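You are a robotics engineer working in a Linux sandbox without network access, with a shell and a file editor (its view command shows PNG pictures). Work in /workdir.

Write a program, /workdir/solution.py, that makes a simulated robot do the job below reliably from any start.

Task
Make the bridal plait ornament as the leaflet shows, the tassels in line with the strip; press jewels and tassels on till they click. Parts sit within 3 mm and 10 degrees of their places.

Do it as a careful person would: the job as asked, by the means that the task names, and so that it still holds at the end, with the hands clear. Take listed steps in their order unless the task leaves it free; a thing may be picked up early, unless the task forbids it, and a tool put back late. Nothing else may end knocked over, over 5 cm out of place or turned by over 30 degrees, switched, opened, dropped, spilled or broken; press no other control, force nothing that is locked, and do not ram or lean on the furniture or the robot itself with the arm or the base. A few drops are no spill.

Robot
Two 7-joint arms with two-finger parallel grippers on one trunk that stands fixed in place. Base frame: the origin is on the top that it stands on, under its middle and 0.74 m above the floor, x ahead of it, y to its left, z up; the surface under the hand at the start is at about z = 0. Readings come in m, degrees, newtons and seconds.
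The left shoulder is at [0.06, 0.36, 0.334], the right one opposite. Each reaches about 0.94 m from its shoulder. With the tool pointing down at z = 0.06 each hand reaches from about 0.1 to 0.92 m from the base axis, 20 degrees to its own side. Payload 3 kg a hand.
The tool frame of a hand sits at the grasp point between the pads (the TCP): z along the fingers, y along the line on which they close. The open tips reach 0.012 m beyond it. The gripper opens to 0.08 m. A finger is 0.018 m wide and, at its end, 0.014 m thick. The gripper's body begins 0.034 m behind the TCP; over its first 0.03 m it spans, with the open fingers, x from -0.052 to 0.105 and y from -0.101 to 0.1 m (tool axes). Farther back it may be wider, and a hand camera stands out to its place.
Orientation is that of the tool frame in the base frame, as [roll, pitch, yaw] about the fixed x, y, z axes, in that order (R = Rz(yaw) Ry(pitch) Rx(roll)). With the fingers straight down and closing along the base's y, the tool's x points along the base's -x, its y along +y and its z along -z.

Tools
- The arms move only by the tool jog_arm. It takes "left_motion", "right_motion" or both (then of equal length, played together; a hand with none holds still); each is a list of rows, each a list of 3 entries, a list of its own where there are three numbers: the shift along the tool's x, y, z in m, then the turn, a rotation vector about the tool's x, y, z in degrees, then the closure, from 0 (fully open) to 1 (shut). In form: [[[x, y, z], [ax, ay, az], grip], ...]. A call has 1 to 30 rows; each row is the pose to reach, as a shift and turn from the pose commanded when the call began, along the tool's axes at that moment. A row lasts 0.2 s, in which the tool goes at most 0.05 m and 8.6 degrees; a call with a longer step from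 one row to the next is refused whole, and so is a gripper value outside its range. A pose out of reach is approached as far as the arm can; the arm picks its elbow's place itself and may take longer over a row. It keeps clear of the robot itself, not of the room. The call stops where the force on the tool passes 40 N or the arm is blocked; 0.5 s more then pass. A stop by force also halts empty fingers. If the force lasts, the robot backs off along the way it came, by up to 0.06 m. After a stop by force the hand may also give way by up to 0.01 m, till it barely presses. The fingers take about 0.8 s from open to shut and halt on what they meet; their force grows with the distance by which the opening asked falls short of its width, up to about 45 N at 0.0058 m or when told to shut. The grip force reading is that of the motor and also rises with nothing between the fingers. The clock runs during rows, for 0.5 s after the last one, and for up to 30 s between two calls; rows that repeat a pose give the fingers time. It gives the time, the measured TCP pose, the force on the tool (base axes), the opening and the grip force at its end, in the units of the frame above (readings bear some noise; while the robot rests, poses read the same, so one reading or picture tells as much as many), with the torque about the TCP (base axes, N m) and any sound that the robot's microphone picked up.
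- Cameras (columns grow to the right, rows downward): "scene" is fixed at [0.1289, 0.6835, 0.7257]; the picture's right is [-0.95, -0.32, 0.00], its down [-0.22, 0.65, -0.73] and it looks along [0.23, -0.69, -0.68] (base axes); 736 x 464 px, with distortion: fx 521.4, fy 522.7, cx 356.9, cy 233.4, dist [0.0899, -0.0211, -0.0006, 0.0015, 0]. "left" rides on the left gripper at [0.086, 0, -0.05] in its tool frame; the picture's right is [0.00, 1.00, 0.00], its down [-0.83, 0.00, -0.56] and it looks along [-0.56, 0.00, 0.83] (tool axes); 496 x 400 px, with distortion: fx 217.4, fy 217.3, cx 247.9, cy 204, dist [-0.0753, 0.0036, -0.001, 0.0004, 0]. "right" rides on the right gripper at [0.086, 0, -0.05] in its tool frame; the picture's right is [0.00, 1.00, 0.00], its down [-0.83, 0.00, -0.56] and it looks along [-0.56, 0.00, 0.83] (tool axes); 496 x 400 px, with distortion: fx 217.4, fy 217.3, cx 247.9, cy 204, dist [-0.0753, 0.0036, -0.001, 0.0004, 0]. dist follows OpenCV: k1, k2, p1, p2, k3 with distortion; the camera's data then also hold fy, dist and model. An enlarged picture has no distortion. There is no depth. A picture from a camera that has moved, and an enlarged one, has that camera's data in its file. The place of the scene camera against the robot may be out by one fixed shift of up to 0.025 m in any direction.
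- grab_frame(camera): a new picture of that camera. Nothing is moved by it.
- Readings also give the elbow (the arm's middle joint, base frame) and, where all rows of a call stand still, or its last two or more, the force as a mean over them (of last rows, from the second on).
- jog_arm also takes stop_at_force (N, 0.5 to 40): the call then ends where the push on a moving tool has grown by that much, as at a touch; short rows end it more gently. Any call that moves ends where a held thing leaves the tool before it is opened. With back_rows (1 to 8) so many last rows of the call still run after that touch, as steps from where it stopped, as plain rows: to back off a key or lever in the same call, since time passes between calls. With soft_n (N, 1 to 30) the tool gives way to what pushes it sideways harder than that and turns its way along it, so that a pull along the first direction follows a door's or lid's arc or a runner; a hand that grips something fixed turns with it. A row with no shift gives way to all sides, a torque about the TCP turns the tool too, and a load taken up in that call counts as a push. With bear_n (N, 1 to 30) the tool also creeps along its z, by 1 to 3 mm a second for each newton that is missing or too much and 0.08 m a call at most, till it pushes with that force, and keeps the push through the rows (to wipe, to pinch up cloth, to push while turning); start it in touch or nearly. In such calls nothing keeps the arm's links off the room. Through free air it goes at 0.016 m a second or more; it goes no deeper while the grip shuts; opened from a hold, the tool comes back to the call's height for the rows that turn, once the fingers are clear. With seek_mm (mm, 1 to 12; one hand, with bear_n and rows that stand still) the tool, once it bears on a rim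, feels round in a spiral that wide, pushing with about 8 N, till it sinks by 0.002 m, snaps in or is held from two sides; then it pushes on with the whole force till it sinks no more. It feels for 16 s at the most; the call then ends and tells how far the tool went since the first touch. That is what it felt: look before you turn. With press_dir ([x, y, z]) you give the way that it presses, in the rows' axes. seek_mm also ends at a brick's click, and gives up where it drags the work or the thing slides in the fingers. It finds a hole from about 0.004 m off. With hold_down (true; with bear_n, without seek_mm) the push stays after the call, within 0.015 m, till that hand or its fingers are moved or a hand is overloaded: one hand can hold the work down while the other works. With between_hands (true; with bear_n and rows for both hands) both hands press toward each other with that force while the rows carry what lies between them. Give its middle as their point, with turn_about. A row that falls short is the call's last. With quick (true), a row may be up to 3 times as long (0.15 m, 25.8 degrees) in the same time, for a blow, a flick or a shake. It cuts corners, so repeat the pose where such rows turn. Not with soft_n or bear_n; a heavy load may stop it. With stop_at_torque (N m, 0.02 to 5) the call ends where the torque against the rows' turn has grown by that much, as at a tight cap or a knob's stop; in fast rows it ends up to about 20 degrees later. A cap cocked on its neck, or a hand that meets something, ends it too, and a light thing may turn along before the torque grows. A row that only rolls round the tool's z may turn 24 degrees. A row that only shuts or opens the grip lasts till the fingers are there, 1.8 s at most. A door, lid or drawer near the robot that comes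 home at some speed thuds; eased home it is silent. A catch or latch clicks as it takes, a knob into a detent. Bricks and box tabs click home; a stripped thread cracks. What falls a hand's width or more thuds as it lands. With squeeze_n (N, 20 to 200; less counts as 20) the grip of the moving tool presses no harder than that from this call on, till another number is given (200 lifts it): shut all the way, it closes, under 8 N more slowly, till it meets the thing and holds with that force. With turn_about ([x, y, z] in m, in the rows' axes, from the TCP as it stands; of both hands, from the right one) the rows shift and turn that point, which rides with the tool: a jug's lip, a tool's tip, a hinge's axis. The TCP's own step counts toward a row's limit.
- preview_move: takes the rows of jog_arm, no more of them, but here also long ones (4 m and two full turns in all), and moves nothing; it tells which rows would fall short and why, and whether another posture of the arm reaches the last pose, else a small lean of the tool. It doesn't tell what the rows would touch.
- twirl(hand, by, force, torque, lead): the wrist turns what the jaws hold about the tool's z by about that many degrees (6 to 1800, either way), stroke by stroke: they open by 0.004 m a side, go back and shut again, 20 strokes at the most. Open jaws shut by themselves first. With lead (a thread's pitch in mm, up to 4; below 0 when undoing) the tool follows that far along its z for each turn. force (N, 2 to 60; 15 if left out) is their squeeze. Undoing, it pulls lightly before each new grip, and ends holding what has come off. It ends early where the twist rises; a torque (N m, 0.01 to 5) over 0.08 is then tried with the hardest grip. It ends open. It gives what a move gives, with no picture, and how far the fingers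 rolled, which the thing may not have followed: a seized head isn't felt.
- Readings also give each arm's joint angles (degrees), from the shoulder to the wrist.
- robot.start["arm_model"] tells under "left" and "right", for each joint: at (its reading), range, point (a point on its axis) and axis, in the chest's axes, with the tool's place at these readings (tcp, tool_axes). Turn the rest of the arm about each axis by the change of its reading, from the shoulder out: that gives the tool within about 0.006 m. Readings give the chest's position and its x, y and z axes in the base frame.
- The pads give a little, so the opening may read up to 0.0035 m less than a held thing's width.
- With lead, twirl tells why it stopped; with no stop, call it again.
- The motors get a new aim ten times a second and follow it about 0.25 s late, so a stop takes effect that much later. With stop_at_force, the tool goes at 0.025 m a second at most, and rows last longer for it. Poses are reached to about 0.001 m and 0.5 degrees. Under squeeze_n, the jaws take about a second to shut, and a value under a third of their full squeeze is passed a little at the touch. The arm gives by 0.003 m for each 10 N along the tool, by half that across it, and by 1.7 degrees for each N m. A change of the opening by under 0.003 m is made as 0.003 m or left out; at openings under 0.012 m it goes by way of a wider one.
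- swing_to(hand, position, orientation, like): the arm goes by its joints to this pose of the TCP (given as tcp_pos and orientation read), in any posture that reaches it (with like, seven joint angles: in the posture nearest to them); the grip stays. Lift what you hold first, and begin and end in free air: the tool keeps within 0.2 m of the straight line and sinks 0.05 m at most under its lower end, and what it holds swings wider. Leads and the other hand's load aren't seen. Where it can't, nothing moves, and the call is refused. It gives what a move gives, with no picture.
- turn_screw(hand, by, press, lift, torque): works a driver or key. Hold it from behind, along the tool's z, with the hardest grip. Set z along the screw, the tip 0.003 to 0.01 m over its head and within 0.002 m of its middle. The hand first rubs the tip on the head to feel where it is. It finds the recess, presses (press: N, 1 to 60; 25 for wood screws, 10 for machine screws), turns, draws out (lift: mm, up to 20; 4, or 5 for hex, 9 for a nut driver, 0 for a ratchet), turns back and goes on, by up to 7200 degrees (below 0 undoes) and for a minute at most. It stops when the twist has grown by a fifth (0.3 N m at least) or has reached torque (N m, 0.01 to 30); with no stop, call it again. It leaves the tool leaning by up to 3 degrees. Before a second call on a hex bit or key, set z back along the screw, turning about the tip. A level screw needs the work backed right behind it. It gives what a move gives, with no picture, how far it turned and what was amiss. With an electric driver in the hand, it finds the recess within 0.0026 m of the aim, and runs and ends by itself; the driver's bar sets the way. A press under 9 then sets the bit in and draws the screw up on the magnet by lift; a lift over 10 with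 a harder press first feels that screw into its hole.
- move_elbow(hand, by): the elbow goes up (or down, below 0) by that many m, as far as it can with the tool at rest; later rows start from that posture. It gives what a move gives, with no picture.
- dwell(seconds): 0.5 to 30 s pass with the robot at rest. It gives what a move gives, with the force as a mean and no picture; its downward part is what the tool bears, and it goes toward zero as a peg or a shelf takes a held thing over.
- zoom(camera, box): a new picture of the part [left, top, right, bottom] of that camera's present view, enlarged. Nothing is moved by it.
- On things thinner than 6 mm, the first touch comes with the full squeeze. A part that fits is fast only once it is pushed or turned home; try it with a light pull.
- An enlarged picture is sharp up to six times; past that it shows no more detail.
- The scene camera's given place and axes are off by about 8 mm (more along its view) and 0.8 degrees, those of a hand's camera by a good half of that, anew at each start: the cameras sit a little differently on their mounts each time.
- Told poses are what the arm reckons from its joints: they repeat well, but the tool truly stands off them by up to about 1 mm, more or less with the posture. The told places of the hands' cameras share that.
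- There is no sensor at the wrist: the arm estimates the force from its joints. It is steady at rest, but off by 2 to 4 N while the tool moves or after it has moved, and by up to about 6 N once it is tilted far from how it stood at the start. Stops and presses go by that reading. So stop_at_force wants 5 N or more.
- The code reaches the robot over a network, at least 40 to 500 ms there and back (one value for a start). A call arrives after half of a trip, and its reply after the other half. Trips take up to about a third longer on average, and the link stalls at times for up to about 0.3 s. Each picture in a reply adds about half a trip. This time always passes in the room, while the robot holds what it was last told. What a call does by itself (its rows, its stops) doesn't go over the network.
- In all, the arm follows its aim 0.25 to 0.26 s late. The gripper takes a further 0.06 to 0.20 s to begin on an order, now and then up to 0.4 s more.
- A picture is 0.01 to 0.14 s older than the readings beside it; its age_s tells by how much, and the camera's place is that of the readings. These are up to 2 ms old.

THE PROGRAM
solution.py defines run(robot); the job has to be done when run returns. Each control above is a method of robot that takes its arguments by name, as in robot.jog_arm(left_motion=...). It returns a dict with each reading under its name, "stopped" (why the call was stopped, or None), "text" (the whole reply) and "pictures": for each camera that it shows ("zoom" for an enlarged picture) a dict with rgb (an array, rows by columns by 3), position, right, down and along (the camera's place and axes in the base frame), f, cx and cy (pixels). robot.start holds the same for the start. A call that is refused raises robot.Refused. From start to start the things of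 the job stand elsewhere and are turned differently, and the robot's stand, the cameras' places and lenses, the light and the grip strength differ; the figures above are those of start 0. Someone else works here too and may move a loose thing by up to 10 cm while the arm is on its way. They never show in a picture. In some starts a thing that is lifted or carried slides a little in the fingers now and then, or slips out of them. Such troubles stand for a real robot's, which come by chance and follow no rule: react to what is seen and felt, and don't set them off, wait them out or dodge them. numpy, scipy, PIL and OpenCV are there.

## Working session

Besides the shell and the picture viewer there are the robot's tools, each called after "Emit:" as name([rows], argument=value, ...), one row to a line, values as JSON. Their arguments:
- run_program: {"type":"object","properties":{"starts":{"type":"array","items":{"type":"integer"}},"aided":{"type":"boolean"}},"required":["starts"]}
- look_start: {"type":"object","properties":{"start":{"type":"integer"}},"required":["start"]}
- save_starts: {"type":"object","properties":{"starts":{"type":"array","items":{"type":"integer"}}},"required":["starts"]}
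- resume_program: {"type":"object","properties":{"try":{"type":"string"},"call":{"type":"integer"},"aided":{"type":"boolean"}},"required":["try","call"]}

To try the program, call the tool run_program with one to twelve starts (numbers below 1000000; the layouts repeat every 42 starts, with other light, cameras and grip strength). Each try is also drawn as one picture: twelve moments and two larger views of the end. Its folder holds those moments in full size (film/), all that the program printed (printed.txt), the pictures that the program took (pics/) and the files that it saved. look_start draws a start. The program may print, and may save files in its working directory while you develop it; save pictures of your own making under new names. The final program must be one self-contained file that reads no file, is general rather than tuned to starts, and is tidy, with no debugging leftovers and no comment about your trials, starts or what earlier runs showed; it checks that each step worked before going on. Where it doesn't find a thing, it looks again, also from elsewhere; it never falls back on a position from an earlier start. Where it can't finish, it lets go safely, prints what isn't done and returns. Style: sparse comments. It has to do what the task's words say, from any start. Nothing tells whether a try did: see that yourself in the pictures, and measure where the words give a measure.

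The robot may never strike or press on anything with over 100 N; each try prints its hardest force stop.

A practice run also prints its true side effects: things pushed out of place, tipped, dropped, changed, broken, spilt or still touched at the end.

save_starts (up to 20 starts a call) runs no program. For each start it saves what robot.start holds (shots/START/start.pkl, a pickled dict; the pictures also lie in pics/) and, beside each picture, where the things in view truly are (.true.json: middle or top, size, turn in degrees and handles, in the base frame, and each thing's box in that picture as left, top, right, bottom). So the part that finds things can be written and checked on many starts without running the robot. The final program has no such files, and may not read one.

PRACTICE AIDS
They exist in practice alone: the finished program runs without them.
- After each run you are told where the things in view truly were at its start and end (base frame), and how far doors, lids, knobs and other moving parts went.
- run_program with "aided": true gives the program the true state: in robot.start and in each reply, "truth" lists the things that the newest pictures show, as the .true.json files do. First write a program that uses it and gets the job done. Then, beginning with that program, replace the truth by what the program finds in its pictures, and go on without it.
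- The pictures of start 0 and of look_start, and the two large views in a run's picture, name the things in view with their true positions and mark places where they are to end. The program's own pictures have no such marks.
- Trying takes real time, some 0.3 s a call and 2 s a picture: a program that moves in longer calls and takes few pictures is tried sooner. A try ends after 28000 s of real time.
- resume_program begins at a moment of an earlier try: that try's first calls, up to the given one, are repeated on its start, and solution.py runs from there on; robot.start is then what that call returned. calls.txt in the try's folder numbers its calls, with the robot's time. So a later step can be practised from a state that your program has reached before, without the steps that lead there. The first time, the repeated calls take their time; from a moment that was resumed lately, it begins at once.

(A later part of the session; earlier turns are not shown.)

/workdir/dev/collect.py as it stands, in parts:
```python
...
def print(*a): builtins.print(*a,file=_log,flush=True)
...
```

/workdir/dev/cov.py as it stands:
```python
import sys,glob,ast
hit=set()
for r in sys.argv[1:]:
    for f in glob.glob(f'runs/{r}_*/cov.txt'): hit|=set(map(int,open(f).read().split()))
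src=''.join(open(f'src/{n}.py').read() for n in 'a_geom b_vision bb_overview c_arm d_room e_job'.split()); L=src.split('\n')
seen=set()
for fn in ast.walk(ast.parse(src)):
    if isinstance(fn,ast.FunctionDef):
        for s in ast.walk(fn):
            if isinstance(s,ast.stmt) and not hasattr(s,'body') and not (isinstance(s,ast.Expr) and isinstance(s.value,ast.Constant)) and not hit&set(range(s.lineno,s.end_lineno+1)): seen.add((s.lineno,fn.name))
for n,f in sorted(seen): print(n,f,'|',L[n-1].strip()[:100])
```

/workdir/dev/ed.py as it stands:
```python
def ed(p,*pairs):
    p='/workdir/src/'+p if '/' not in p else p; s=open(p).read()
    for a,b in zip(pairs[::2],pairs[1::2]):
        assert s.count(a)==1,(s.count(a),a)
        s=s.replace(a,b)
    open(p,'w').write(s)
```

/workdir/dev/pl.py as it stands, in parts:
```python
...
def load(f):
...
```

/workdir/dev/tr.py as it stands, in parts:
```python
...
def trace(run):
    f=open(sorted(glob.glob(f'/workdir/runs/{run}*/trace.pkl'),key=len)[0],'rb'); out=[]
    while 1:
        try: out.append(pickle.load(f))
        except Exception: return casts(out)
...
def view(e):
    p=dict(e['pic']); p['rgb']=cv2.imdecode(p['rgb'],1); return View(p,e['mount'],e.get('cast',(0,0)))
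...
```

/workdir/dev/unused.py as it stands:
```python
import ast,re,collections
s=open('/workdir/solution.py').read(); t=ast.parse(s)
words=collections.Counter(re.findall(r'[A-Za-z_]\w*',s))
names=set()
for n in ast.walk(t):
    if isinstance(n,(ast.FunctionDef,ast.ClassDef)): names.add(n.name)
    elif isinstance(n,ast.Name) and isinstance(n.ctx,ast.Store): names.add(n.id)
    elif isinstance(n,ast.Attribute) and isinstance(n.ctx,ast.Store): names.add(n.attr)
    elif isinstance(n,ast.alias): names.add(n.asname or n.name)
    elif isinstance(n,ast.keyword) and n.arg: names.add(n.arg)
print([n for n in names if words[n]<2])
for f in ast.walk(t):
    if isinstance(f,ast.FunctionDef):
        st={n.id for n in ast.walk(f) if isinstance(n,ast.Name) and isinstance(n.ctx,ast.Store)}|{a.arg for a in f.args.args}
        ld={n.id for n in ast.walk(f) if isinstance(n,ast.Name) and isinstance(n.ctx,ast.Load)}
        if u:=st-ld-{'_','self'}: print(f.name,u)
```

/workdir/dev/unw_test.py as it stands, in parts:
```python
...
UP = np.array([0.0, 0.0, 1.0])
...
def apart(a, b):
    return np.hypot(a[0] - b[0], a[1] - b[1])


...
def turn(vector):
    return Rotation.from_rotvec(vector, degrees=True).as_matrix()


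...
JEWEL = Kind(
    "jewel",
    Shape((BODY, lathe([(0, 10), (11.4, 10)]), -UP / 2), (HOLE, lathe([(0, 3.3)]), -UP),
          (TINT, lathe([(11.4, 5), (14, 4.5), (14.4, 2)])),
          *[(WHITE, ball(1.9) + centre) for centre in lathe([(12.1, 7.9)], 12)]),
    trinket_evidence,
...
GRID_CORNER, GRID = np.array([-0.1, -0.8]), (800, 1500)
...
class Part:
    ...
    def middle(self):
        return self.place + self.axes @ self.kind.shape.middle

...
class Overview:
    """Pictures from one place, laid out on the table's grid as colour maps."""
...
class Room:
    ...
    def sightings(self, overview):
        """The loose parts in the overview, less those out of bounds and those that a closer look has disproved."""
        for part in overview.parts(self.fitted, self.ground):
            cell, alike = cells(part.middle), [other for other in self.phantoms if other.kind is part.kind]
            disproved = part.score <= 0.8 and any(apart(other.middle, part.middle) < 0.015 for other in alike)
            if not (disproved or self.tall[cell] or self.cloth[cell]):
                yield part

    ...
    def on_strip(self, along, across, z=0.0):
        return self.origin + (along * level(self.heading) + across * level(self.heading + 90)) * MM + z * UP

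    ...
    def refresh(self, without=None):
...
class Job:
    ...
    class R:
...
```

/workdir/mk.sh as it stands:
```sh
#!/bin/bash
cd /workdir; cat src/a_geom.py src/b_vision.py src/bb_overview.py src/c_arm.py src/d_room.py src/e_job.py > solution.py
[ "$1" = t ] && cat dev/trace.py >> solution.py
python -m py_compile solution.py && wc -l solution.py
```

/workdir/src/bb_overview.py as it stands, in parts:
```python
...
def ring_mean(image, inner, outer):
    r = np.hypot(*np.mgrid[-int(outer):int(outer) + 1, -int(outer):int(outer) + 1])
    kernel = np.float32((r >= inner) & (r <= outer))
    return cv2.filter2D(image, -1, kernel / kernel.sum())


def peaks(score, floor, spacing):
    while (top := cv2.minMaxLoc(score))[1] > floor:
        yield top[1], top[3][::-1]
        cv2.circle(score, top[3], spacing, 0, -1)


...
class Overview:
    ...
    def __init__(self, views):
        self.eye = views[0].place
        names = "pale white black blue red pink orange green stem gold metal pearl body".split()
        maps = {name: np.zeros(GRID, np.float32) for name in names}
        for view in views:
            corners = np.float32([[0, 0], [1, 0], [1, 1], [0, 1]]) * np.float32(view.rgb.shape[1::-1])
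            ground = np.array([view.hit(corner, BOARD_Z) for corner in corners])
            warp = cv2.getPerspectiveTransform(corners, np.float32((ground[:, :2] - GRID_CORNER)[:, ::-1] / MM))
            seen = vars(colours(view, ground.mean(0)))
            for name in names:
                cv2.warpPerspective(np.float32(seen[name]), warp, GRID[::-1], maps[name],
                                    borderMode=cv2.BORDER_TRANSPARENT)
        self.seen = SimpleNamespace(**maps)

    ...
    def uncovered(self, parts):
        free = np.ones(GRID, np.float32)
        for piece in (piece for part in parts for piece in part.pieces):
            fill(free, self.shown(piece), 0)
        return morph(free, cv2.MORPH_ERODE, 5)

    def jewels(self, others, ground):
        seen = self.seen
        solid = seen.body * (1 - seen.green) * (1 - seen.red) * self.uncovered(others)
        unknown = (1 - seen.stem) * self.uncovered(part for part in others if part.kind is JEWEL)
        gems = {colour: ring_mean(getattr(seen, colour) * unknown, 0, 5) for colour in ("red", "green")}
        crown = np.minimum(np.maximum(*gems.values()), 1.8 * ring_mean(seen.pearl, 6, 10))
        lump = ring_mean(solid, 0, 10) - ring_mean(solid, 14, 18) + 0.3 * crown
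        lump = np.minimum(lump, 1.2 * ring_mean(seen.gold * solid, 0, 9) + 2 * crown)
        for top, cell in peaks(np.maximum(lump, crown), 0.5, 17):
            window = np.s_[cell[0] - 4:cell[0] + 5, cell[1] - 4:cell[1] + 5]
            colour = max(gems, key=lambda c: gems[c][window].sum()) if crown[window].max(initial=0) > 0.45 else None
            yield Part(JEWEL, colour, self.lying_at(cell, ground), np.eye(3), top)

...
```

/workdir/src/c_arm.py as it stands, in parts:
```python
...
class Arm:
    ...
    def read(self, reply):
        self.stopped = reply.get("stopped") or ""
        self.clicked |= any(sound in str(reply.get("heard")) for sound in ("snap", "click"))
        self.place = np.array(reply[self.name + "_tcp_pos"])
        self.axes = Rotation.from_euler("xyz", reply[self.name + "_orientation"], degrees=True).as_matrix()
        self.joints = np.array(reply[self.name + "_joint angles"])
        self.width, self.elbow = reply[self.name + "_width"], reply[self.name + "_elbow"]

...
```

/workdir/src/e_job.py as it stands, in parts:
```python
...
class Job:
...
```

```bash
cd /workdir && python dev/cov.py 066 067 | awk '$1>700' | grep -v lattice; grep -E "INJECT|SETBACK|==|stock|UNWIND|unwound" runs/067_start2113/log.txt | cut -c1-200 | sed -n 1,90p; grep -h -A2 "UNWIND" runs/067_start211[456]/log.txt | cut -c1-150 | grep -E "UNWIND|unwound|REFUSED|stop"
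```

```text
715 jog | raise Setback(str(refusal)) from refusal
736 move | self.aim = self.pose
737 move | raise Setback(f"the {self.name} arm fell short")
771 reaches | return False
815 swing | return self.move((place, axes))
1279 withdraw | arm.unwind()
1363 calibrate | raise Setback("the studs do not match")
1484 decide | return plan
1504 take | raise Obstructed("the fingers met something")
1549 set_down | touched = True
1550 set_down | arm.lift()
1587 press_home | aside = home + shift * MM * level(heading_of(axes))
1588 press_home | arm.move(*[(at_height(place, tip + 5 * MM), axes) for place in (arm.aim[0], aside)], step=0.005)
1596 press_home | break
1598 press_home | break
1599 press_home | raise Obstructed("no click")
1611 straighten | raise Setback("the tassel has shifted in the fingers")
1639 advance | raise Slipped(f"the {self.part.kind.name} is not in the hand")
1680 fill | break
1719 run | Job(robot).run()
 94   81 stock ww(448,-183)1.28 wp(449,156)1.25 ww(448,-12)1.16 ww(448,-97)1.10 wo(449,241)1.00 jN(183,-325)0.99 jN(183,-238)0.99 tN(180,181)0.99 tN(313,266)0.98 tN(349,169)0.98 jg(263,-262)0.96 jr(34
 94   81 == orange wreath on stud 1  (real 61 cpu 8)
102   93   INJECT locate
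102   93   SETBACK Lost the wreath is not where it was | true-est [-1.3  0.6 -0. ] tilt 0 yaw 65.0
110  101 stock ww(448,-183)1.28 wp(449,156)1.25 ww(448,-12)1.16 ww(448,-97)1.10 wo(449,241)1.00 jN(183,-325)0.99 jN(183,-238)0.99 tN(180,181)0.99 tN(313,266)0.98 tN(349,169)0.98 jg(263,-262)0.96 jr(34
115  106   INJECT locate
115  106   SETBACK Lost the wreath is not where it was | true-est [-0.5 -0.6  0. ] tilt 0 yaw 65.0
121  109 stock ww(448,-183)1.28 wp(449,156)1.25 ww(448,-12)1.16 ww(448,-97)1.10 wo(449,241)1.00 jN(183,-325)0.99 jN(183,-238)0.99 tN(180,181)0.99 tN(313,266)0.98 tN(349,169)0.98 jg(263,-262)0.96 jr(34
145  138 == white wreath on stud 2  (real 106 cpu 16)
145  138   INJECT decide
156  153   SETBACK Hemmed no way to take the wreath | true-est [ 0.4 -0.2 -0. ] tilt 0 yaw 34.0
164  163   INJECT take
169  172   SETBACK Setback the grip on the wreath failed | true-est [ 0.5  0.1 -0. ] tilt 0 yaw -28.0
186  197   INJECT fit_on
186  197   SETBACK Setback no free way | true-est [-0.5 -0.4 -0. ] tilt 0 yaw 34.0
186  197   INJECT set_down
186  197   SETBACK Setback no free place | true-est [ -0.4  -0.3 -41.2] tilt 0 yaw 34.0
198  212   INJECT take
203  221   SETBACK Setback the grip on the wreath failed | true-est [ 0.7 -0.7 -0.1] tilt 0 yaw 79.0
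203  221   INJECT vantage
203  221   SETBACK Setback no view of the jewel | true-est [ 0.4  1.4 -2. ] tilt 0 yaw 171.0
203  221   INJECT vantage
203  221   SETBACK Setback no view of the wreath | true-est [ 0.7 -0.7 -0.1] tilt 0 yaw 79.0
217  240   SETBACK Slipped stopped in row 8 (right hand): the held thing left the tool; the commanded pose is now the measured one | true-est [ -0.1  -0.8 -56.3] tilt 1 yaw -63.0
226  247 stock ww(448,-183)1.00 wp(449,156)1.25 ww(448,-12)1.16 ww(169,50)1.00 wo(449,241)1.00 jN(183,-325)0.99 jN(183,-238)0.99 tN(313,266)0.98 tN(349,169)0.98 jg(263,-262)0.96 jr(340,-355)0.95 jg(28
249  276   INJECT locate
249  276   SETBACK Lost the wreath is not where it was | true-est [-0.9 -0.5 -0.6] tilt 0 yaw 49.0
255  278 stock ww(448,-183)1.00 wp(449,156)1.25 ww(448,-12)1.16 wo(449,241)1.00 jN(183,-325)0.99 jN(183,-238)0.99 tN(313,266)0.98 tN(349,169)0.98 jg(263,-262)0.96 jr(340,-355)0.95 jg(283,-0)0.95 jg(20
261  285 == pink wreath on stud 3  (real 214 cpu 32)
267  290   SETBACK Lost the jewel is not where it was | true-est [-62.5  40.1  -2. ] tilt 0 yaw 171.0
273  293 stock ww(448,-183)1.00 wp(449,156)1.25 ww(448,-12)1.16 wo(449,241)1.00 jN(183,-325)0.99 jN(183,-238)0.99 tN(313,266)0.98 tN(349,169)0.98 jg(263,-262)0.96 jr(340,-355)0.95 jg(283,-0)0.95 jg(20
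296  321 == white wreath on stud 4  (real 245 cpu 37)
326  360 == orange wreath on stud 5  (real 274 cpu 39)
348  391   INJECT vantage
348  391   SETBACK Setback no view of the wreath | true-est [ 0.5 59.8 -4.3] tilt 0 yaw -2.0
359  407 == white wreath on stud 6  (real 314 cpu 42)
359  407   INJECT decide
371  424   SETBACK Hemmed no way to take the wreath | true-est [ 0.3  0.  -0. ] tilt 0 yaw -90.0
379  431   SETBACK Lost the jewel is not where it was | true-est [-70.   24.7 -15.1] tilt 0 yaw 171.0
385  434 stock ww(448,-13)1.00 jN(183,-325)0.99 jN(183,-238)0.99 tN(313,266)0.98 tN(349,169)0.98 jg(263,-262)0.96 jr(340,-355)0.95 jg(283,-0)0.95 jg(200,279)0.65 tN(498,153)0.53 tN(149,127)0.98 jg(366
426  492 == green jewel on stud 1  (real 383 cpu 49)
458  536   SETBACK Setback the grip on the jewel failed | true-est [-69.2 -83.2 -10.7] tilt 0 yaw -150.0
465  541   SETBACK Lost the jewel is not where it was | true-est [-69.2 -83.2 -10.7] tilt 0 yaw -150.0
474  548 stock jN(183,-325)0.99 jN(183,-238)0.99 tN(313,266)0.98 tN(349,169)0.98 jg(263,-262)0.96 jr(340,-355)0.95 jg(283,-0)0.95 jg(200,279)0.65 tN(498,153)0.53 tN(149,127)0.98 jg(337,-151)0.71 jg(34
500  589 == red jewel on stud 2  (real 459 cpu 61)
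505  594   SETBACK Lost the jewel is not where it was | true-est [ 7.3 28.9 17. ] tilt 0 yaw -120.0
511  597 stock jN(183,-325)0.99 jN(183,-238)0.99 tN(313,266)0.98 tN(349,169)0.98 jr(340,-355)0.95 jg(283,-0)0.95 jg(200,279)0.65 tN(498,153)0.53 tN(149,127)0.98 jg(337,-151)0.71 jg(371,-104)0.68 jg(34
532  629 == green jewel on stud 3  (real 495 cpu 66)
551  655 == red jewel on stud 4  (real 523 cpu 68)
606  738   INJECT withdraw
607  740   UNWIND Error [ 351.8 -122.4   82. ] h90 t0 j[ 61.  26.  -2. 124.   2.  30. -32.]
612  749     unwound j[ 62.   5.   1. 133.   0.  41.  -7.]
612  749 == green jewel on stud 5  (real 609 cpu 75)
617  754   SETBACK Lost the jewel is not where it was | true-est [15.  28.1 17. ] tilt 0 yaw 165.0
623  757 stock jN(183,-325)0.99 tN(313,266)0.98 tN(349,169)0.98 jg(200,279)0.65 tN(498,153)0.53 tN(149,127)0.98 jg(371,-104)0.68 jg(345,-98)0.61 jg(373,-139)0.61 jg(358,-149)0.59
628  764   SETBACK Lost the jewel is not where it was | true-est [-18.7 -19.3  17. ] tilt 0 yaw 165.0
634  767 stock jN(183,-325)0.99 tN(313,266)0.98 tN(349,169)0.98 jg(200,279)0.65 tN(498,153)0.53 tN(149,127)0.98 jg(345,-98)0.61 jg(373,-139)0.61 jg(358,-149)0.59 jg(368,-32)0.51 jg(343,-221)0.50
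653  807   INJECT decide
658  810   SETBACK Hemmed no way to take the jewel | true-est [-0.2 -0.5 -1.3] tilt 90 yaw -1.0
684  832   SETBACK Lost the jewel is not where it was | true-est [ 3.6 40.5  1.3] tilt 0 yaw 165.0
690  836 stock jN(269,-151)1.00 tN(313,266)0.98 tN(349,169)0.98 jg(200,279)0.65 tN(498,153)0.53 tN(149,127)0.98 jg(345,-98)0.61 jg(373,-139)0.61 jg(368,-32)0.51 jg(343,-221)0.50 jg(359,-149)0.57
768  967 == red jewel on stud 6  (real 799 cpu 106)
796 1010 == tassel 1  (real 843 cpu 108)
813 1034   SETBACK Slipped stopped in row 7 (right hand): the held thing left the tool; the commanded pose is now the measured one | true-est [-0.6 -0.1 -0.6] tilt 1 yaw 172.0
820 1039 stock tN(313,266)0.98 tN(498,153)0.53 tN(149,127)0.98 jg(345,-98)0.61 jg(373,-139)0.61 jg(368,-32)0.51 jg(343,-221)0.50 jg(359,-149)0.57 tN(344,171)1.00
842 1071 == tassel 2  (real 900 cpu 113)
857 1092   INJECT withdraw
858 1095   UNWIND Error [148.4 127.4  72. ] h53 t0 j[  57.   22.   20.  137.  -19.   23. -140.]
863 1107     unwound j[ 59.   5.   5. 133.  -1.  41.  -6.]
913 1182 == tassel 3  (real 1000 cpu 123)
930 1206   INJECT boom
233  279   UNWIND Error [353.3  25.6  82. ] h285 t0 j[ 46.  17.   6. 140.  -5.  22. -49.]
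238  289     unwound j[ 61.   5.   3. 134.  -1.  41.  -6.]
271  339   UNWIND Error [449.1 -12.3  72. ] h120 t-0 j[ 30.  25.  13. 129. -12.  27.  -8.]
276  349     unwound j[ 61.   5.   2. 133.  -0.  41.  -7.]
801 1145   UNWIND Error [163.8 -74.1  72. ] h120 t0 j[ 70.  15.   5. 147.  -4.  18.  19.]
806 1155     unwound j[ 61.   5.   2. 134.  -0.  41.  -6.]
141  134   UNWIND Error [ 352.1 -120.6   82. ] h255 t0 j[ 34.   6.   5. 160.  -2.  14. -34.]
146  144     unwound j[ 58.   5.   5. 134.  -1.  41.  -6.]
244  270   UNWIND Error [447.6 141.7  72. ] h105 t0 j[ 36.  15.  -5. 147.   4.  18. -49.]
249  280     unwound j[ 60.   5.   3. 134.   0.  41.  -6.]
598  744   UNWIND Error [248.9  84.7 200. ] h250 t0 j[ 71.   1.  -4. 140.   0.  40.  -3.]
603  755     unwound j[ 68.   5.  -5. 134.   1.  41.  -7.]
113  109   UNWIND Error [398.2 121.9  72. ] h45 t0 j[  45.   31.   10.  118.  -10.   32. -163.]
118  121     unwound j[ 62.   5.   2. 133.  -0.  41.  -7.]
355  422   UNWIND Error [344.1 211.2  82. ] h330 t0 j[ 56.  36.   8. 107.  -8.  38. -82.]
360  432     unwound j[ 56.   5.   8. 134.  -1.  41.  -6.]
487  597   UNWIND Error [ 204.2 -369.4   72. ] h212 t52 j[59. 56. 16. 81. 54. 50. 60.]
492  608     unwound j[ 56.   5.   8. 133.  -1.  41.  -5.]
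```

```bash
cd /workdir && awk '$1>=385 && $1<=476' runs/067_start2113/log.txt | cut -c1-330; cat dev/tr.py; echo; grep -hE " stock " runs/05[0-7]*/log.txt runs/06[36]*/log.txt | grep -oE "jg\(3[2-8][0-9],-?[0-9]+\)0\.[5-7][0-9]" | sort | uniq | wc -l; ls dev
```

```text
385  434 stock ww(448,-13)1.00 jN(183,-325)0.99 jN(183,-238)0.99 tN(313,266)0.98 tN(349,169)0.98 jg(263,-262)0.96 jr(340,-355)0.95 jg(283,-0)0.95 jg(200,279)0.65 tN(498,153)0.53 tN(149,127)0.98 jg(366,-152)0.76 jg(337,-151)0.71 jg(346,-1)0.62
397  453   loc r white [448.  -12.8  22. ] lean 0 yaw -0 | true-est [-0.  -0.2 -0. ] tilt 0 yaw -90.0
398  453   take 4.1 w56 a0 s0 [446.9 -11.7  30.8] h315 t15 -> FIT [ 353.4 -247.    34.6] h240 t15
402  460     stop the held thing left the tool; the commanded pose is now the  [446.4 -11.3  31.4] [-0.2, -0.1, 0.8]
404  461     holding True w52.4
405  463     width 52.4 held [-0.3 -0.   9.7] pitch 14.9 yaw -46 j[ 48.  23.  -4. 131. -29.  28. -65.]
406  463     holding True w52.4
409  467     pin origin [353.2 -89.6]
411  471     release [ 355.  -246.9   34.6] h240 t15 j[ 42.  12. -18. 161. -15.  20. -22.]
426  492   loc l white [ 353.2 -249.    19. ] lean 0 yaw 1 | true-est [-0.2 -0.  -0. ] tilt 0 yaw -165.0
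426  492 == green jewel on stud 1  (real 383 cpu 49)
431  497   loc l green [ 350.5 -157.4   34.6] lean 124 yaw 29 | true-est [-90.5 -99.1 -11.5] tilt 0 yaw -150.0
434  501   loc l green [ 350.7 -160.8   31.1] lean 130 yaw 44 | true-est [-90.4 -96.2  -7.4] tilt 0 yaw -150.0
445  518   loc r green [ 333.2 -174.6   35.4] lean 156 yaw -3 | true-est [-69.1 -83.5  -9.8] tilt 0 yaw -150.0
451  527   loc r green [ 332.9 -174.4   36. ] lean 151 yaw 0 | true-est [-68.9 -83.1 -10.7] tilt 0 yaw -150.0
452  527   take 26.8 w20 a0 s0 [ 335.3 -181.2   45.8] h121 t42 -> RELAY [355.4 225.   31.6] h180 t-33
455  533     holding False w12.7
455  533     release [ 335.  -180.9   45.5] h121 t42 j[ 34.  15. -14. 154.  71.  48.  13.]
458  536   SETBACK Setback the grip on the jewel failed | true-est [-69.2 -83.2 -10.7] tilt 0 yaw -150.0
465  541   SETBACK Lost the jewel is not where it was | true-est [-69.2 -83.2 -10.7] tilt 0 yaw -150.0
474  548 stock jN(183,-325)0.99 jN(183,-238)0.99 tN(313,266)0.98 tN(349,169)0.98 jg(263,-262)0.96 jr(340,-355)0.95 jg(283,-0)0.95 jg(200,279)0.65 tN(498,153)0.53 tN(149,127)0.98 jg(337,-151)0.71 jg(346,-1)0.62 jg(371,-104)0.68 jg(345,-98)0.61
exec(open('/workdir/dev/lib.py').read())
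def trace(run):
    f=open(sorted(glob.glob(f'/workdir/runs/{run}*/trace.pkl'),key=len)[0],'rb'); out=[]
    while 1:
        try: out.append(pickle.load(f))
        except Exception: return casts(out)
def casts(T):
    if len(T)>=12:
        C={T[i]['arm']:colour_cast([view(e) for e in T[i:i+6]]) for i in (0,6)}
        for e in T: e['cast']=C[e['arm']]
    return T
def view(e):
    p=dict(e['pic']); p['rgb']=cv2.imdecode(p['rgb'],1); return View(p,e['mount'],e.get('cast',(0,0)))
if __name__=='__main__' and sys.argv[0].endswith('tr.py'):
    T=trace(sys.argv[1]); ims=[]
    for e in T:
        if str(e['n']) in sys.argv[3:] or e['tag'] in sys.argv[3:] or any('-' in a and int(a.split('-')[0])<=e['n']<=int(a.split('-')[1]) for a in sys.argv[3:]):
            im=gam(view(e).rgb); k=300/max(im.shape); im=cv2.resize(im,None,fx=k,fy=k,interpolation=cv2.INTER_AREA); cv2.putText(im,f"{e['n']} {e['tag']}",(3,14),0,.5,(255,255,0)); ims.append(im)
    sheet(ims[:30],int(sys.argv[2]))

14
bad0.pkl
bad1.pkl
bad2.pkl
base0.py
cal.py
cal1.py
cal2.py
col.py
collect.py
cov.py
ed.py
exp1.py
exp2.py
exp3.py
exp4.py
exp5.py
exp6.py
exp7.py
exp8.py
fit1.py
fit2.py
held.pkl
held.py
inject.py
jumps.py
l.sh
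layouts.pkl
lib.py
loc.py
locall.py
m0.png
m1.png
m2.png
m3.png
map.py
mc.py
mc2.py
mont.py
mounts.pkl
mounts.py
moved.py
o1.txt
o2.txt
ov.py
ov1.py
ov2.py
ov3.py
pl.py
prev.py
prev2.py
scatter.py
slips.py
st.pkl
st.py
sum.py
t.png
t2.png
tev.py
tev2.py
tile.py
tone.py
tr.py
trace.py
tset.py
unused.py
unw_tail.py
unw_test.py
v1.py
v2.py
v3.py
wall.py
x.py
yaws.py
yaws.txt
```

```bash
cd /workdir && ./mk.sh && python dev/tr.py 067_start2113 5 382-385 428-465; cat dev/lib.py | head -30; cat dev/ov3.py | head -40
```

```text
1719 solution.py
import pickle,glob,time,sys
for _f in sorted(glob.glob('/workdir/src/[a-y]*.py')): exec(compile(open(_f).read(),_f,'exec'))
np.set_printoptions(suppress=True,precision=2,linewidth=200)
def datasets():
    for f in sorted(glob.glob('/workdir/runs/0*/data.pkl')): yield int(f.split('start')[1].split('/')[0]),pickle.load(open(f,'rb'))
def sheet(ims,nc,name='/workdir/dev/t.png',sc=1):
    ims=[np.dstack([i]*3) if i.ndim==2 else i for i in ims]
    h=max(i.shape[0] for i in ims); w=max(i.shape[1] for i in ims)
    T=np.zeros(((len(ims)+nc-1)//nc*h,nc*w,3),np.uint8)
    for k,i in enumerate(ims): T[k//nc*h:k//nc*h+i.shape[0],k%nc*w:k%nc*w+i.shape[1]]=i
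    cv2.imwrite(name,cv2.resize(T[:,:,::-1],None,fx=sc,fy=sc,interpolation=cv2.INTER_AREA if sc<1 else cv2.INTER_CUBIC))
def overlay(view,shape,p,A,crop=None):
    c,(u,v)=shape.draw(view,p,A); im=(255*(view.rgb/255.)**0.7).astype(np.uint8)
    L=cv2.warpAffine(c,np.float32([[1,0,u],[0,1,v]]),im.shape[1::-1],flags=cv2.INTER_NEAREST)
    e=(L!=np.roll(L,1,0))|(L!=np.roll(L,1,1)); im[e]=(255,0,255)
    if crop: 
        q=view.project(p); im=cv2.getRectSubPix(im,(crop,crop),(float(round(q[0]))+.5,float(round(q[1]))+.5))
    return im
def closeups(nm):
    M=pickle.load(open('/workdir/dev/mounts.pkl','rb')); out=[]
    for s,D in datasets():
        for t,arm,ps in D['parts']:
            if nm in t['name']: out.append((s,arm,t,[View(p,M[s,arm]) for p in ps],(s,arm) not in ((15,'right'),(25,'right'),(37,'right'),(31,'right'))))
    return out
def gam(im): return (255*(im/255.)**0.7).astype(np.uint8)
import sys; B=sys.argv[1:]; sys.argv=['x']
exec(open('/workdir/dev/tr.py').read())
START=pickle.load(open('/workdir/shots/0/start.pkl','rb'))
for f in sorted(f for b in B for f in glob.glob(f'/workdir/runs/{b}*/trace.pkl')):
    h=open(f,'rb'); T=[]
    try:
        while not T or T[-1]['tag']!='inspect': T.append(pickle.load(h))
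    except Exception: continue
    casts(T); M={e['arm']:e['mount'] for e in T}; log=open(f.replace('trace.pkl','log.txt')).read()
    import re
    for a,m in re.findall(r'cal (\w+) \[(.*?)\]',log): M[a]=np.array(m.split(),float)*[MM,MM,MM,1,1,1]
    vs=[view({**e,'mount':M[e['arm']]}) for e in T[:12]]
    J=Job(SimpleNamespace(start=START)); J.room.origin,J.room.heading=T[-1]['strip']; J.take_stock([vs[:6],vs[6:]])
    tr={tuple(t['centre']):t for e in T[:12] for t in e['truth'] if t['name'].split()[-1] in('jewel','tassel','wreath')}
    out=[]; L=list(J.room.loose); low=1
    for c,t in tr.items():
        p=min((p for p in L if p.kind.name in t['name']),key=lambda p:apart(p.middle,np.array(c)),default=None)
        if p and apart(p.middle,np.array(c))<.013:
            L.remove(p)
            if p.score<.72: out.append(f"low {p.kind.name[0]}{str(p.colour)[0]}{p.score:.2f}")
            if p.kind is TASSEL and abs(wrap(bearing(p.axes[:,0])+180-t['yaw']))>14: out.append(f"yaw {wrap(bearing(p.axes[:,0])+180-t['yaw']):.0f}")
        else: out.append(f"MISS {t['name']}{c}t{t['tilt']}")
    print(f.split('/')[3],len(tr),*out,*[f"+{p.kind.name[0]}{str(p.colour)[0]}({p.middle[0]*1000:.0f},{p.middle[1]*1000:.0f}){p.score:.2f}" for p in L],flush=True)
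```

View /workdir/dev/t.png

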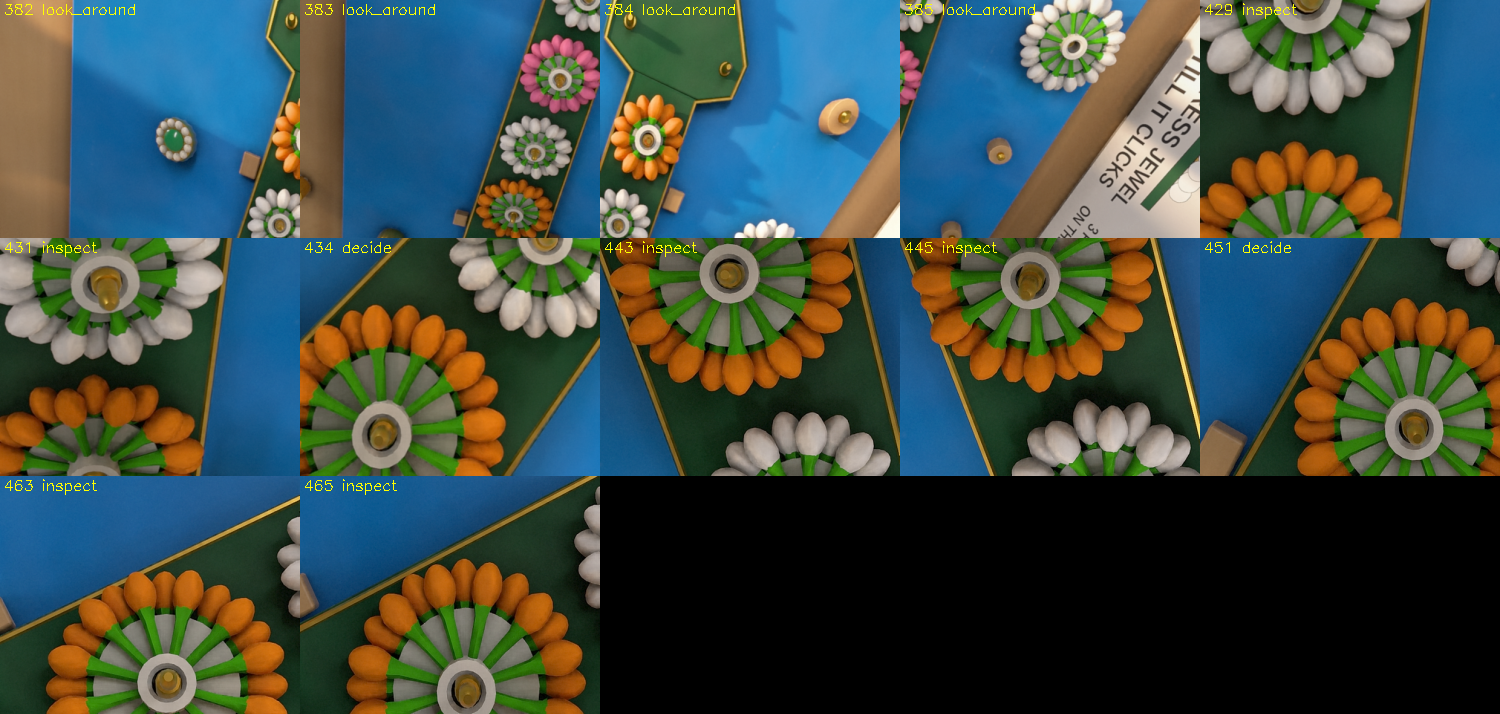

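```bash
cd /workdir && cat > dev/la0.py <<'E'
import sys; sys.argv=['x']
exec(open('/workdir/dev/tr.py').read())
out=[]
for f in sorted(glob.glob('/workdir/runs/0[4-6]*/trace.pkl')):
    run=f.split('/')[3]; T=trace(run); L=[e for e in T if e['tag']=='look_around']
    for i in range(0,len(L)-3,4):
        if any(e['truth'] for e in L[i:i+4]): out.append((run,L[i:i+4]))
pickle.dump(out,open('/workdir/dev/la.pkl','wb')); print(len(out))
E
cat > dev/la.py <<'E'
import sys; sys.argv=['x']
exec(open('/workdir/dev/tr.py').read())
START=pickle.load(open('/workdir/shots/0/start.pkl','rb')); true=[]; false=[]
for run,L in pickle.load(open('/workdir/dev/la.pkl','rb')):
    J=Job(SimpleNamespace(start=START)); R=J.room; R.origin,R.heading=L[0]['strip']; R.tall=R.cloth=np.zeros(GRID,np.float32)
    tr={tuple(t['centre']):t for e in L for t in e['truth'] if t['name'].split()[-1] in('jewel','tassel','wreath')}
    for s in R.seats:
        A=turn(R.heading*UP); mid=R.on_strip(*s.stud,s.z)+A@s.kind.shape.middle
        hit=[c for c,t in tr.items() if s.kind.name in t['name'] and np.linalg.norm(np.array(c)-mid)<.005]
        if hit or s.kind.name=='wreath' and not L[0]['part'][0]=='wreath': s.part=Part(s.kind,s.colour,mid,A,1)
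        for c in hit: del tr[c]
    R.refresh(); ov=Overview([view(e) for e in L]); here=L[0]['tool'][0]
    for p in R.sightings(ov):
        if p.kind is JEWEL and apart(p.middle,here)<.15:
            ok=any('jewel' in t['name'] and apart(p.middle,np.array(c))<.015 for c,t in tr.items())
            (true if ok else false).append((round(float(p.score),2),str(p.colour)[0],run[:3]+run[9:],L[0]['n'],int(p.middle[0]*1000),int(p.middle[1]*1000)))
print(len(true),'true, green',sum(t[1]=='g' for t in true),'mean green',np.mean([t[0] for t in true if t[1]=='g']),[t[:2] for t in sorted(true)[:25]])
print(len(false),'false',sorted(false)[::-1][:22])
E
python dev/la0.py && time python dev/la.py
```

```text
97
57 true, green 23 mean green 0.9356521739130435 [(0.72, 'g'), (0.77, 'N'), (0.79, 'N'), (0.83, 'N'), (0.83, 'g'), (0.84, 'N'), (0.84, 'g'), (0.85, 'g'), (0.86, 'g'), (0.88, 'N'), (0.88, 'r'), (0.89, 'g'), (0.91, 'g'), (0.91, 'g'), (0.91, 'r'), (0.92, 'N'), (0.92, 'r'), (0.93, 'N'), (0.93, 'r'), (0.93, 'r'), (0.93, 'r'), (0.93, 'r'), (0.94, 'r'), (0.94, 'r'), (0.95, 'g')]
114 false [(0.99, 'g', '0502031', 565, 351, -175), (0.8, 'N', '0532052', 418, 314, 354), (0.76, 'g', '0672113', 382, 365, -152), (0.76, 'g', '0572057', 337, 326, -235), (0.76, 'g', '0482031', 276, 369, -252), (0.75, 'g', '0672113', 508, 366, -151), (0.75, 'g', '0632106', 566, 313, -98), (0.75, 'g', '0632106', 551, 312, -98), (0.73, 'g', '0482031', 276, 340, -252), (0.72, 'g', '0672113', 508, 337, -151), (0.72, 'g', '0672113', 471, 341, 3), (0.72, 'g', '0632106', 566, 282, -177), (0.71, 'g', '0672113', 382, 337, -151), (0.71, 'g', '0632106', 551, 281, -177), (0.71, 'g', '0502031', 565, 363, -188), (0.7, 'g', '0542094', 509, 332, -39), (0.7, 'g', '0542056', 435, 365, 11), (0.69, 'g', '0542094', 449, 332, -39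), (0.69, 'g', '0542055', 476, 340, 64), (0.69, 'g', '0542055', 459, 340, 64), (0.69, 'g', '0502031', 565, 341, -188), (0.69, 'g', '04381', 445, 341, 64)]
real	2m58.466s
user	3m8.658s
sys	0m2.109s
```

```bash
cd /workdir && python - <<'E'
exec(open('dev/ed.py').read())
ed('src/bb_overview.py','green stem gold','green strip stem gold',
'unknown = (1 - seen.stem) * self.uncovered(','unknown = (1 - seen.stem) * (1 - seen.strip) * self.uncovered(')
E
python dev/la.py
```

```text
57 true, green 23 mean green 0.9356521739130435 [(0.72, 'g'), (0.77, 'N'), (0.79, 'N'), (0.83, 'N'), (0.83, 'g'), (0.84, 'N'), (0.84, 'g'), (0.85, 'g'), (0.86, 'g'), (0.88, 'N'), (0.88, 'r'), (0.89, 'g'), (0.91, 'g'), (0.91, 'g'), (0.91, 'r'), (0.92, 'N'), (0.92, 'r'), (0.93, 'N'), (0.93, 'r'), (0.93, 'r'), (0.93, 'r'), (0.93, 'r'), (0.94, 'r'), (0.94, 'r'), (0.95, 'g')]
71 false [(0.99, 'g', '0502031', 565, 351, -175), (0.8, 'N', '0532052', 418, 314, 354), (0.76, 'g', '0482031', 276, 369, -252), (0.75, 'g', '0672113', 508, 366, -151), (0.73, 'g', '0482031', 276, 340, -252), (0.72, 'g', '0672113', 508, 337, -151), (0.72, 'g', '0672113', 471, 341, 3), (0.71, 'g', '0502031', 565, 363, -188), (0.69, 'g', '0502031', 565, 341, -188), (0.69, 'N', '0562047', 232, 313, 181), (0.68, 'g', '0572057', 337, 325, -235), (0.67, 'g', '0632106', 566, 317, 19), (0.67, 'g', '0632106', 551, 317, 19), (0.66, 'g', '0542094', 494, 331, -38), (0.66, 'g', '0542094', 464, 331, -38), (0.66, 'g', '0542094', 449, 331, -38), (0.65, 'g', '0632106', 551, 294, -169), (0.65, 'g', '0542094', 509, 331, -38), (0.65, 'g', '0542094', 479, 331, -38), (0.65, 'g', '043107', 98, 551, -10), (0.64, 'g', '0572057', 337, 364, -149), (0.64, 'g', '0542094', 524, 331, -38)]
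```

```bash
cd /workdir && (python dev/ov3.py 046 047 048 049 05 063 066 > dev/o1.txt 2>&1 &) ; sleep 5; python - <<'E'
exec(open('dev/ed.py').read())
ed('src/bb_overview.py','''        crown = np.minimum(np.maximum(*gems.values()), 1.8 * ring_mean(seen.pearl, 6, 10))
''','''        lopsided = np.hypot(*np.gradient(cv2.GaussianBlur(seen.pearl, (0, 0), 7)))
        crown = np.minimum(np.maximum(*gems.values()), 1.8 * ring_mean(seen.pearl, 6, 10) - 15 * lopsided)
''')
E
python dev/la.py
```

```text
57 true, green 23 mean green 0.9352173913043479 [(0.72, 'g'), (0.77, 'N'), (0.79, 'N'), (0.83, 'N'), (0.83, 'g'), (0.84, 'N'), (0.84, 'g'), (0.84, 'g'), (0.86, 'g'), (0.88, 'N'), (0.88, 'r'), (0.89, 'g'), (0.91, 'g'), (0.91, 'g'), (0.91, 'r'), (0.92, 'N'), (0.92, 'r'), (0.93, 'N'), (0.93, 'r'), (0.93, 'r'), (0.93, 'r'), (0.93, 'r'), (0.94, 'r'), (0.94, 'r'), (0.95, 'g')]
6 false [(0.99, 'g', '0502031', 565, 351, -175), (0.8, 'N', '0532052', 418, 314, 354), (0.69, 'N', '0562047', 232, 313, 181), (0.56, 'N', '0532052', 418, 302, 325), (0.56, 'N', '0502031', 565, 372, -201), (0.52, 'g', '0502031', 565, 344, -190)]
```

```bash
cd /workdir && python dev/ov3.py 046 047 048 049 05 063 066 > dev/o2.txt 2>&1; wc -l dev/o1.txt dev/o2.txt; grep -c MISS dev/o1.txt dev/o2.txt; diff dev/o1.txt dev/o2.txt | grep '^[<>]' | cut -c1-130 | head -60
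```

```text
  11 dev/o1.txt
  11 dev/o2.txt
  22 total
dev/o1.txt:0
dev/o2.txt:0
```

```bash
cd /workdir && tail -4 dev/o2.txt | cut -c1-200
sed -i 's/J.room.origin,J.room.heading=T\[-1\]\[.strip.\]; J.take_stock/J.room.origin,J.room.heading=T[-1]["strip"]; J.room.tall=J.room.cloth=np.zeros(GRID,np.float32); J.room.refresh(); J.take_stock/' dev/ov3.py
sed "s#^START=#exec(open('/workdir/bak/src8/bb_overview.py').read())\nSTART=#" dev/ov3.py > dev/ov3old.py
python dev/ov3old.py 046 047 048 049 050 051 052 053 054 055 063 066 > dev/o1.txt 2>&1 &
python dev/ov3.py 046 047 048 049 050 051 052 053 054 055 063 066 > dev/o2.txt 2>&1; wait; wc -l dev/o1.txt dev/o2.txt; grep -c MISS dev/o1.txt dev/o2.txt; diff dev/o1.txt dev/o2.txt | grep '^[<>]' | cut -c1-130 | head -60
```

```text
  File "/workdir/src/d_room.py", line 69, in sightings
    for part in overview.parts(self.fitted, self.ground):
                                            ^^^^^^^^^^^
AttributeError: 'Room' object has no attribute 'ground'
  65 dev/o1.txt
  65 dev/o2.txt
 130 total
dev/o1.txt:0
dev/o2.txt:0
< 046_start1002 15 low jg0.60
> 046_start1002 15 low jg0.57
< 048_start2027 15 low jN0.71 +jN(270,505)0.50 +jr(443,166)0.50
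> 048_start2027 15 low jN0.71 +jN(270,505)0.50
< 053_start2043 15 +jN(324,-39)0.58
> 053_start2043 15 +jN(323,-38)0.55
< 054_start2094 15 low jg0.58
> 054_start2094 15 low jg0.56
< 055_start2094 15 low jg0.58
> 055_start2094 15 low jg0.56
< 066_start2110 15 low jg0.70
> 066_start2110 15 low jg0.69
```

```bash
cd /workdir && python - <<'E'
exec(open('dev/ed.py').read())
ed('src/bb_overview.py','''        lopsided = np.hypot(*np.gradient(cv2.GaussianBlur(seen.pearl, (0, 0), 7)))
        crown = np.minimum(np.maximum(*gems.values()), 1.8 * ring_mean(seen.pearl, 6, 10) - 15 * lopsided)
''','''        pearls = 1.8 * ring_mean(seen.pearl, 6, 10)
        lopsided = 15 * np.hypot(*np.gradient(cv2.GaussianBlur(seen.pearl, (0, 0), 7)))
        crown = np.minimum(np.maximum(*gems.values()), pearls)
''','peaks(np.maximum(lump, crown), 0.5, 17)','peaks(np.maximum(lump, np.minimum(crown, pearls - lopsided)), 0.5, 17)')
E
python dev/la.py & python dev/ov3.py 046 047 048 049 050 051 052 053 054 055 063 066 > dev/o2.txt 2>&1; wait; wc -l dev/o2.txt; grep -c MISS dev/o2.txt; diff dev/o1.txt dev/o2.txt | grep '^[<>]' | cut -c1-130 | head
```

```text
57 true, green 23 mean green 0.9352173913043479 [(0.72, 'g'), (0.77, 'N'), (0.79, 'N'), (0.83, 'N'), (0.83, 'g'), (0.84, 'N'), (0.84, 'g'), (0.84, 'g'), (0.86, 'g'), (0.88, 'N'), (0.88, 'r'), (0.89, 'g'), (0.91, 'g'), (0.91, 'g'), (0.91, 'r'), (0.92, 'N'), (0.92, 'r'), (0.93, 'N'), (0.93, 'r'), (0.93, 'r'), (0.93, 'r'), (0.93, 'r'), (0.94, 'r'), (0.94, 'r'), (0.95, 'g')]
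7 false [(0.99, 'g', '0502031', 565, 351, -175), (0.8, 'N', '0532052', 418, 314, 354), (0.69, 'N', '0562047', 232, 313, 181), (0.62, 'g', '0502031', 565, 373, -199), (0.56, 'N', '0532052', 418, 302, 325), (0.52, 'g', '0502031', 565, 344, -190), (0.5, 'g', '043107', 98, 547, -9)]
65 dev/o2.txt
0
< 046_start1002 15 low jg0.60
> 046_start1002 15 low jg0.57
< 048_start2027 15 low jN0.71 +jN(270,505)0.50 +jr(443,166)0.50
> 048_start2027 15 low jN0.71 +jN(270,505)0.50
< 053_start2043 15 +jN(324,-39)0.58
> 053_start2043 15 +jN(323,-38)0.56
```

```bash
cd /workdir && ./mk.sh && awk 'length>120 {print FILENAME": "FNR}' solution.py; python dev/unused.py; grep -nE "open\(|pickle|truth|import os|imwrite|sleep|INJECT" solution.py; cp -r src bak/src9; md5sum solution.py
```

```text
1721 solution.py
['interpolation', 'reverse', 'flags', 'dtype', 'fx', 'loss', 'stop_at_force', 'fy', 'f_scale', 'borderMode', 'initial']
3878a397688b60d2ac1f547824f610f9  solution.py
```

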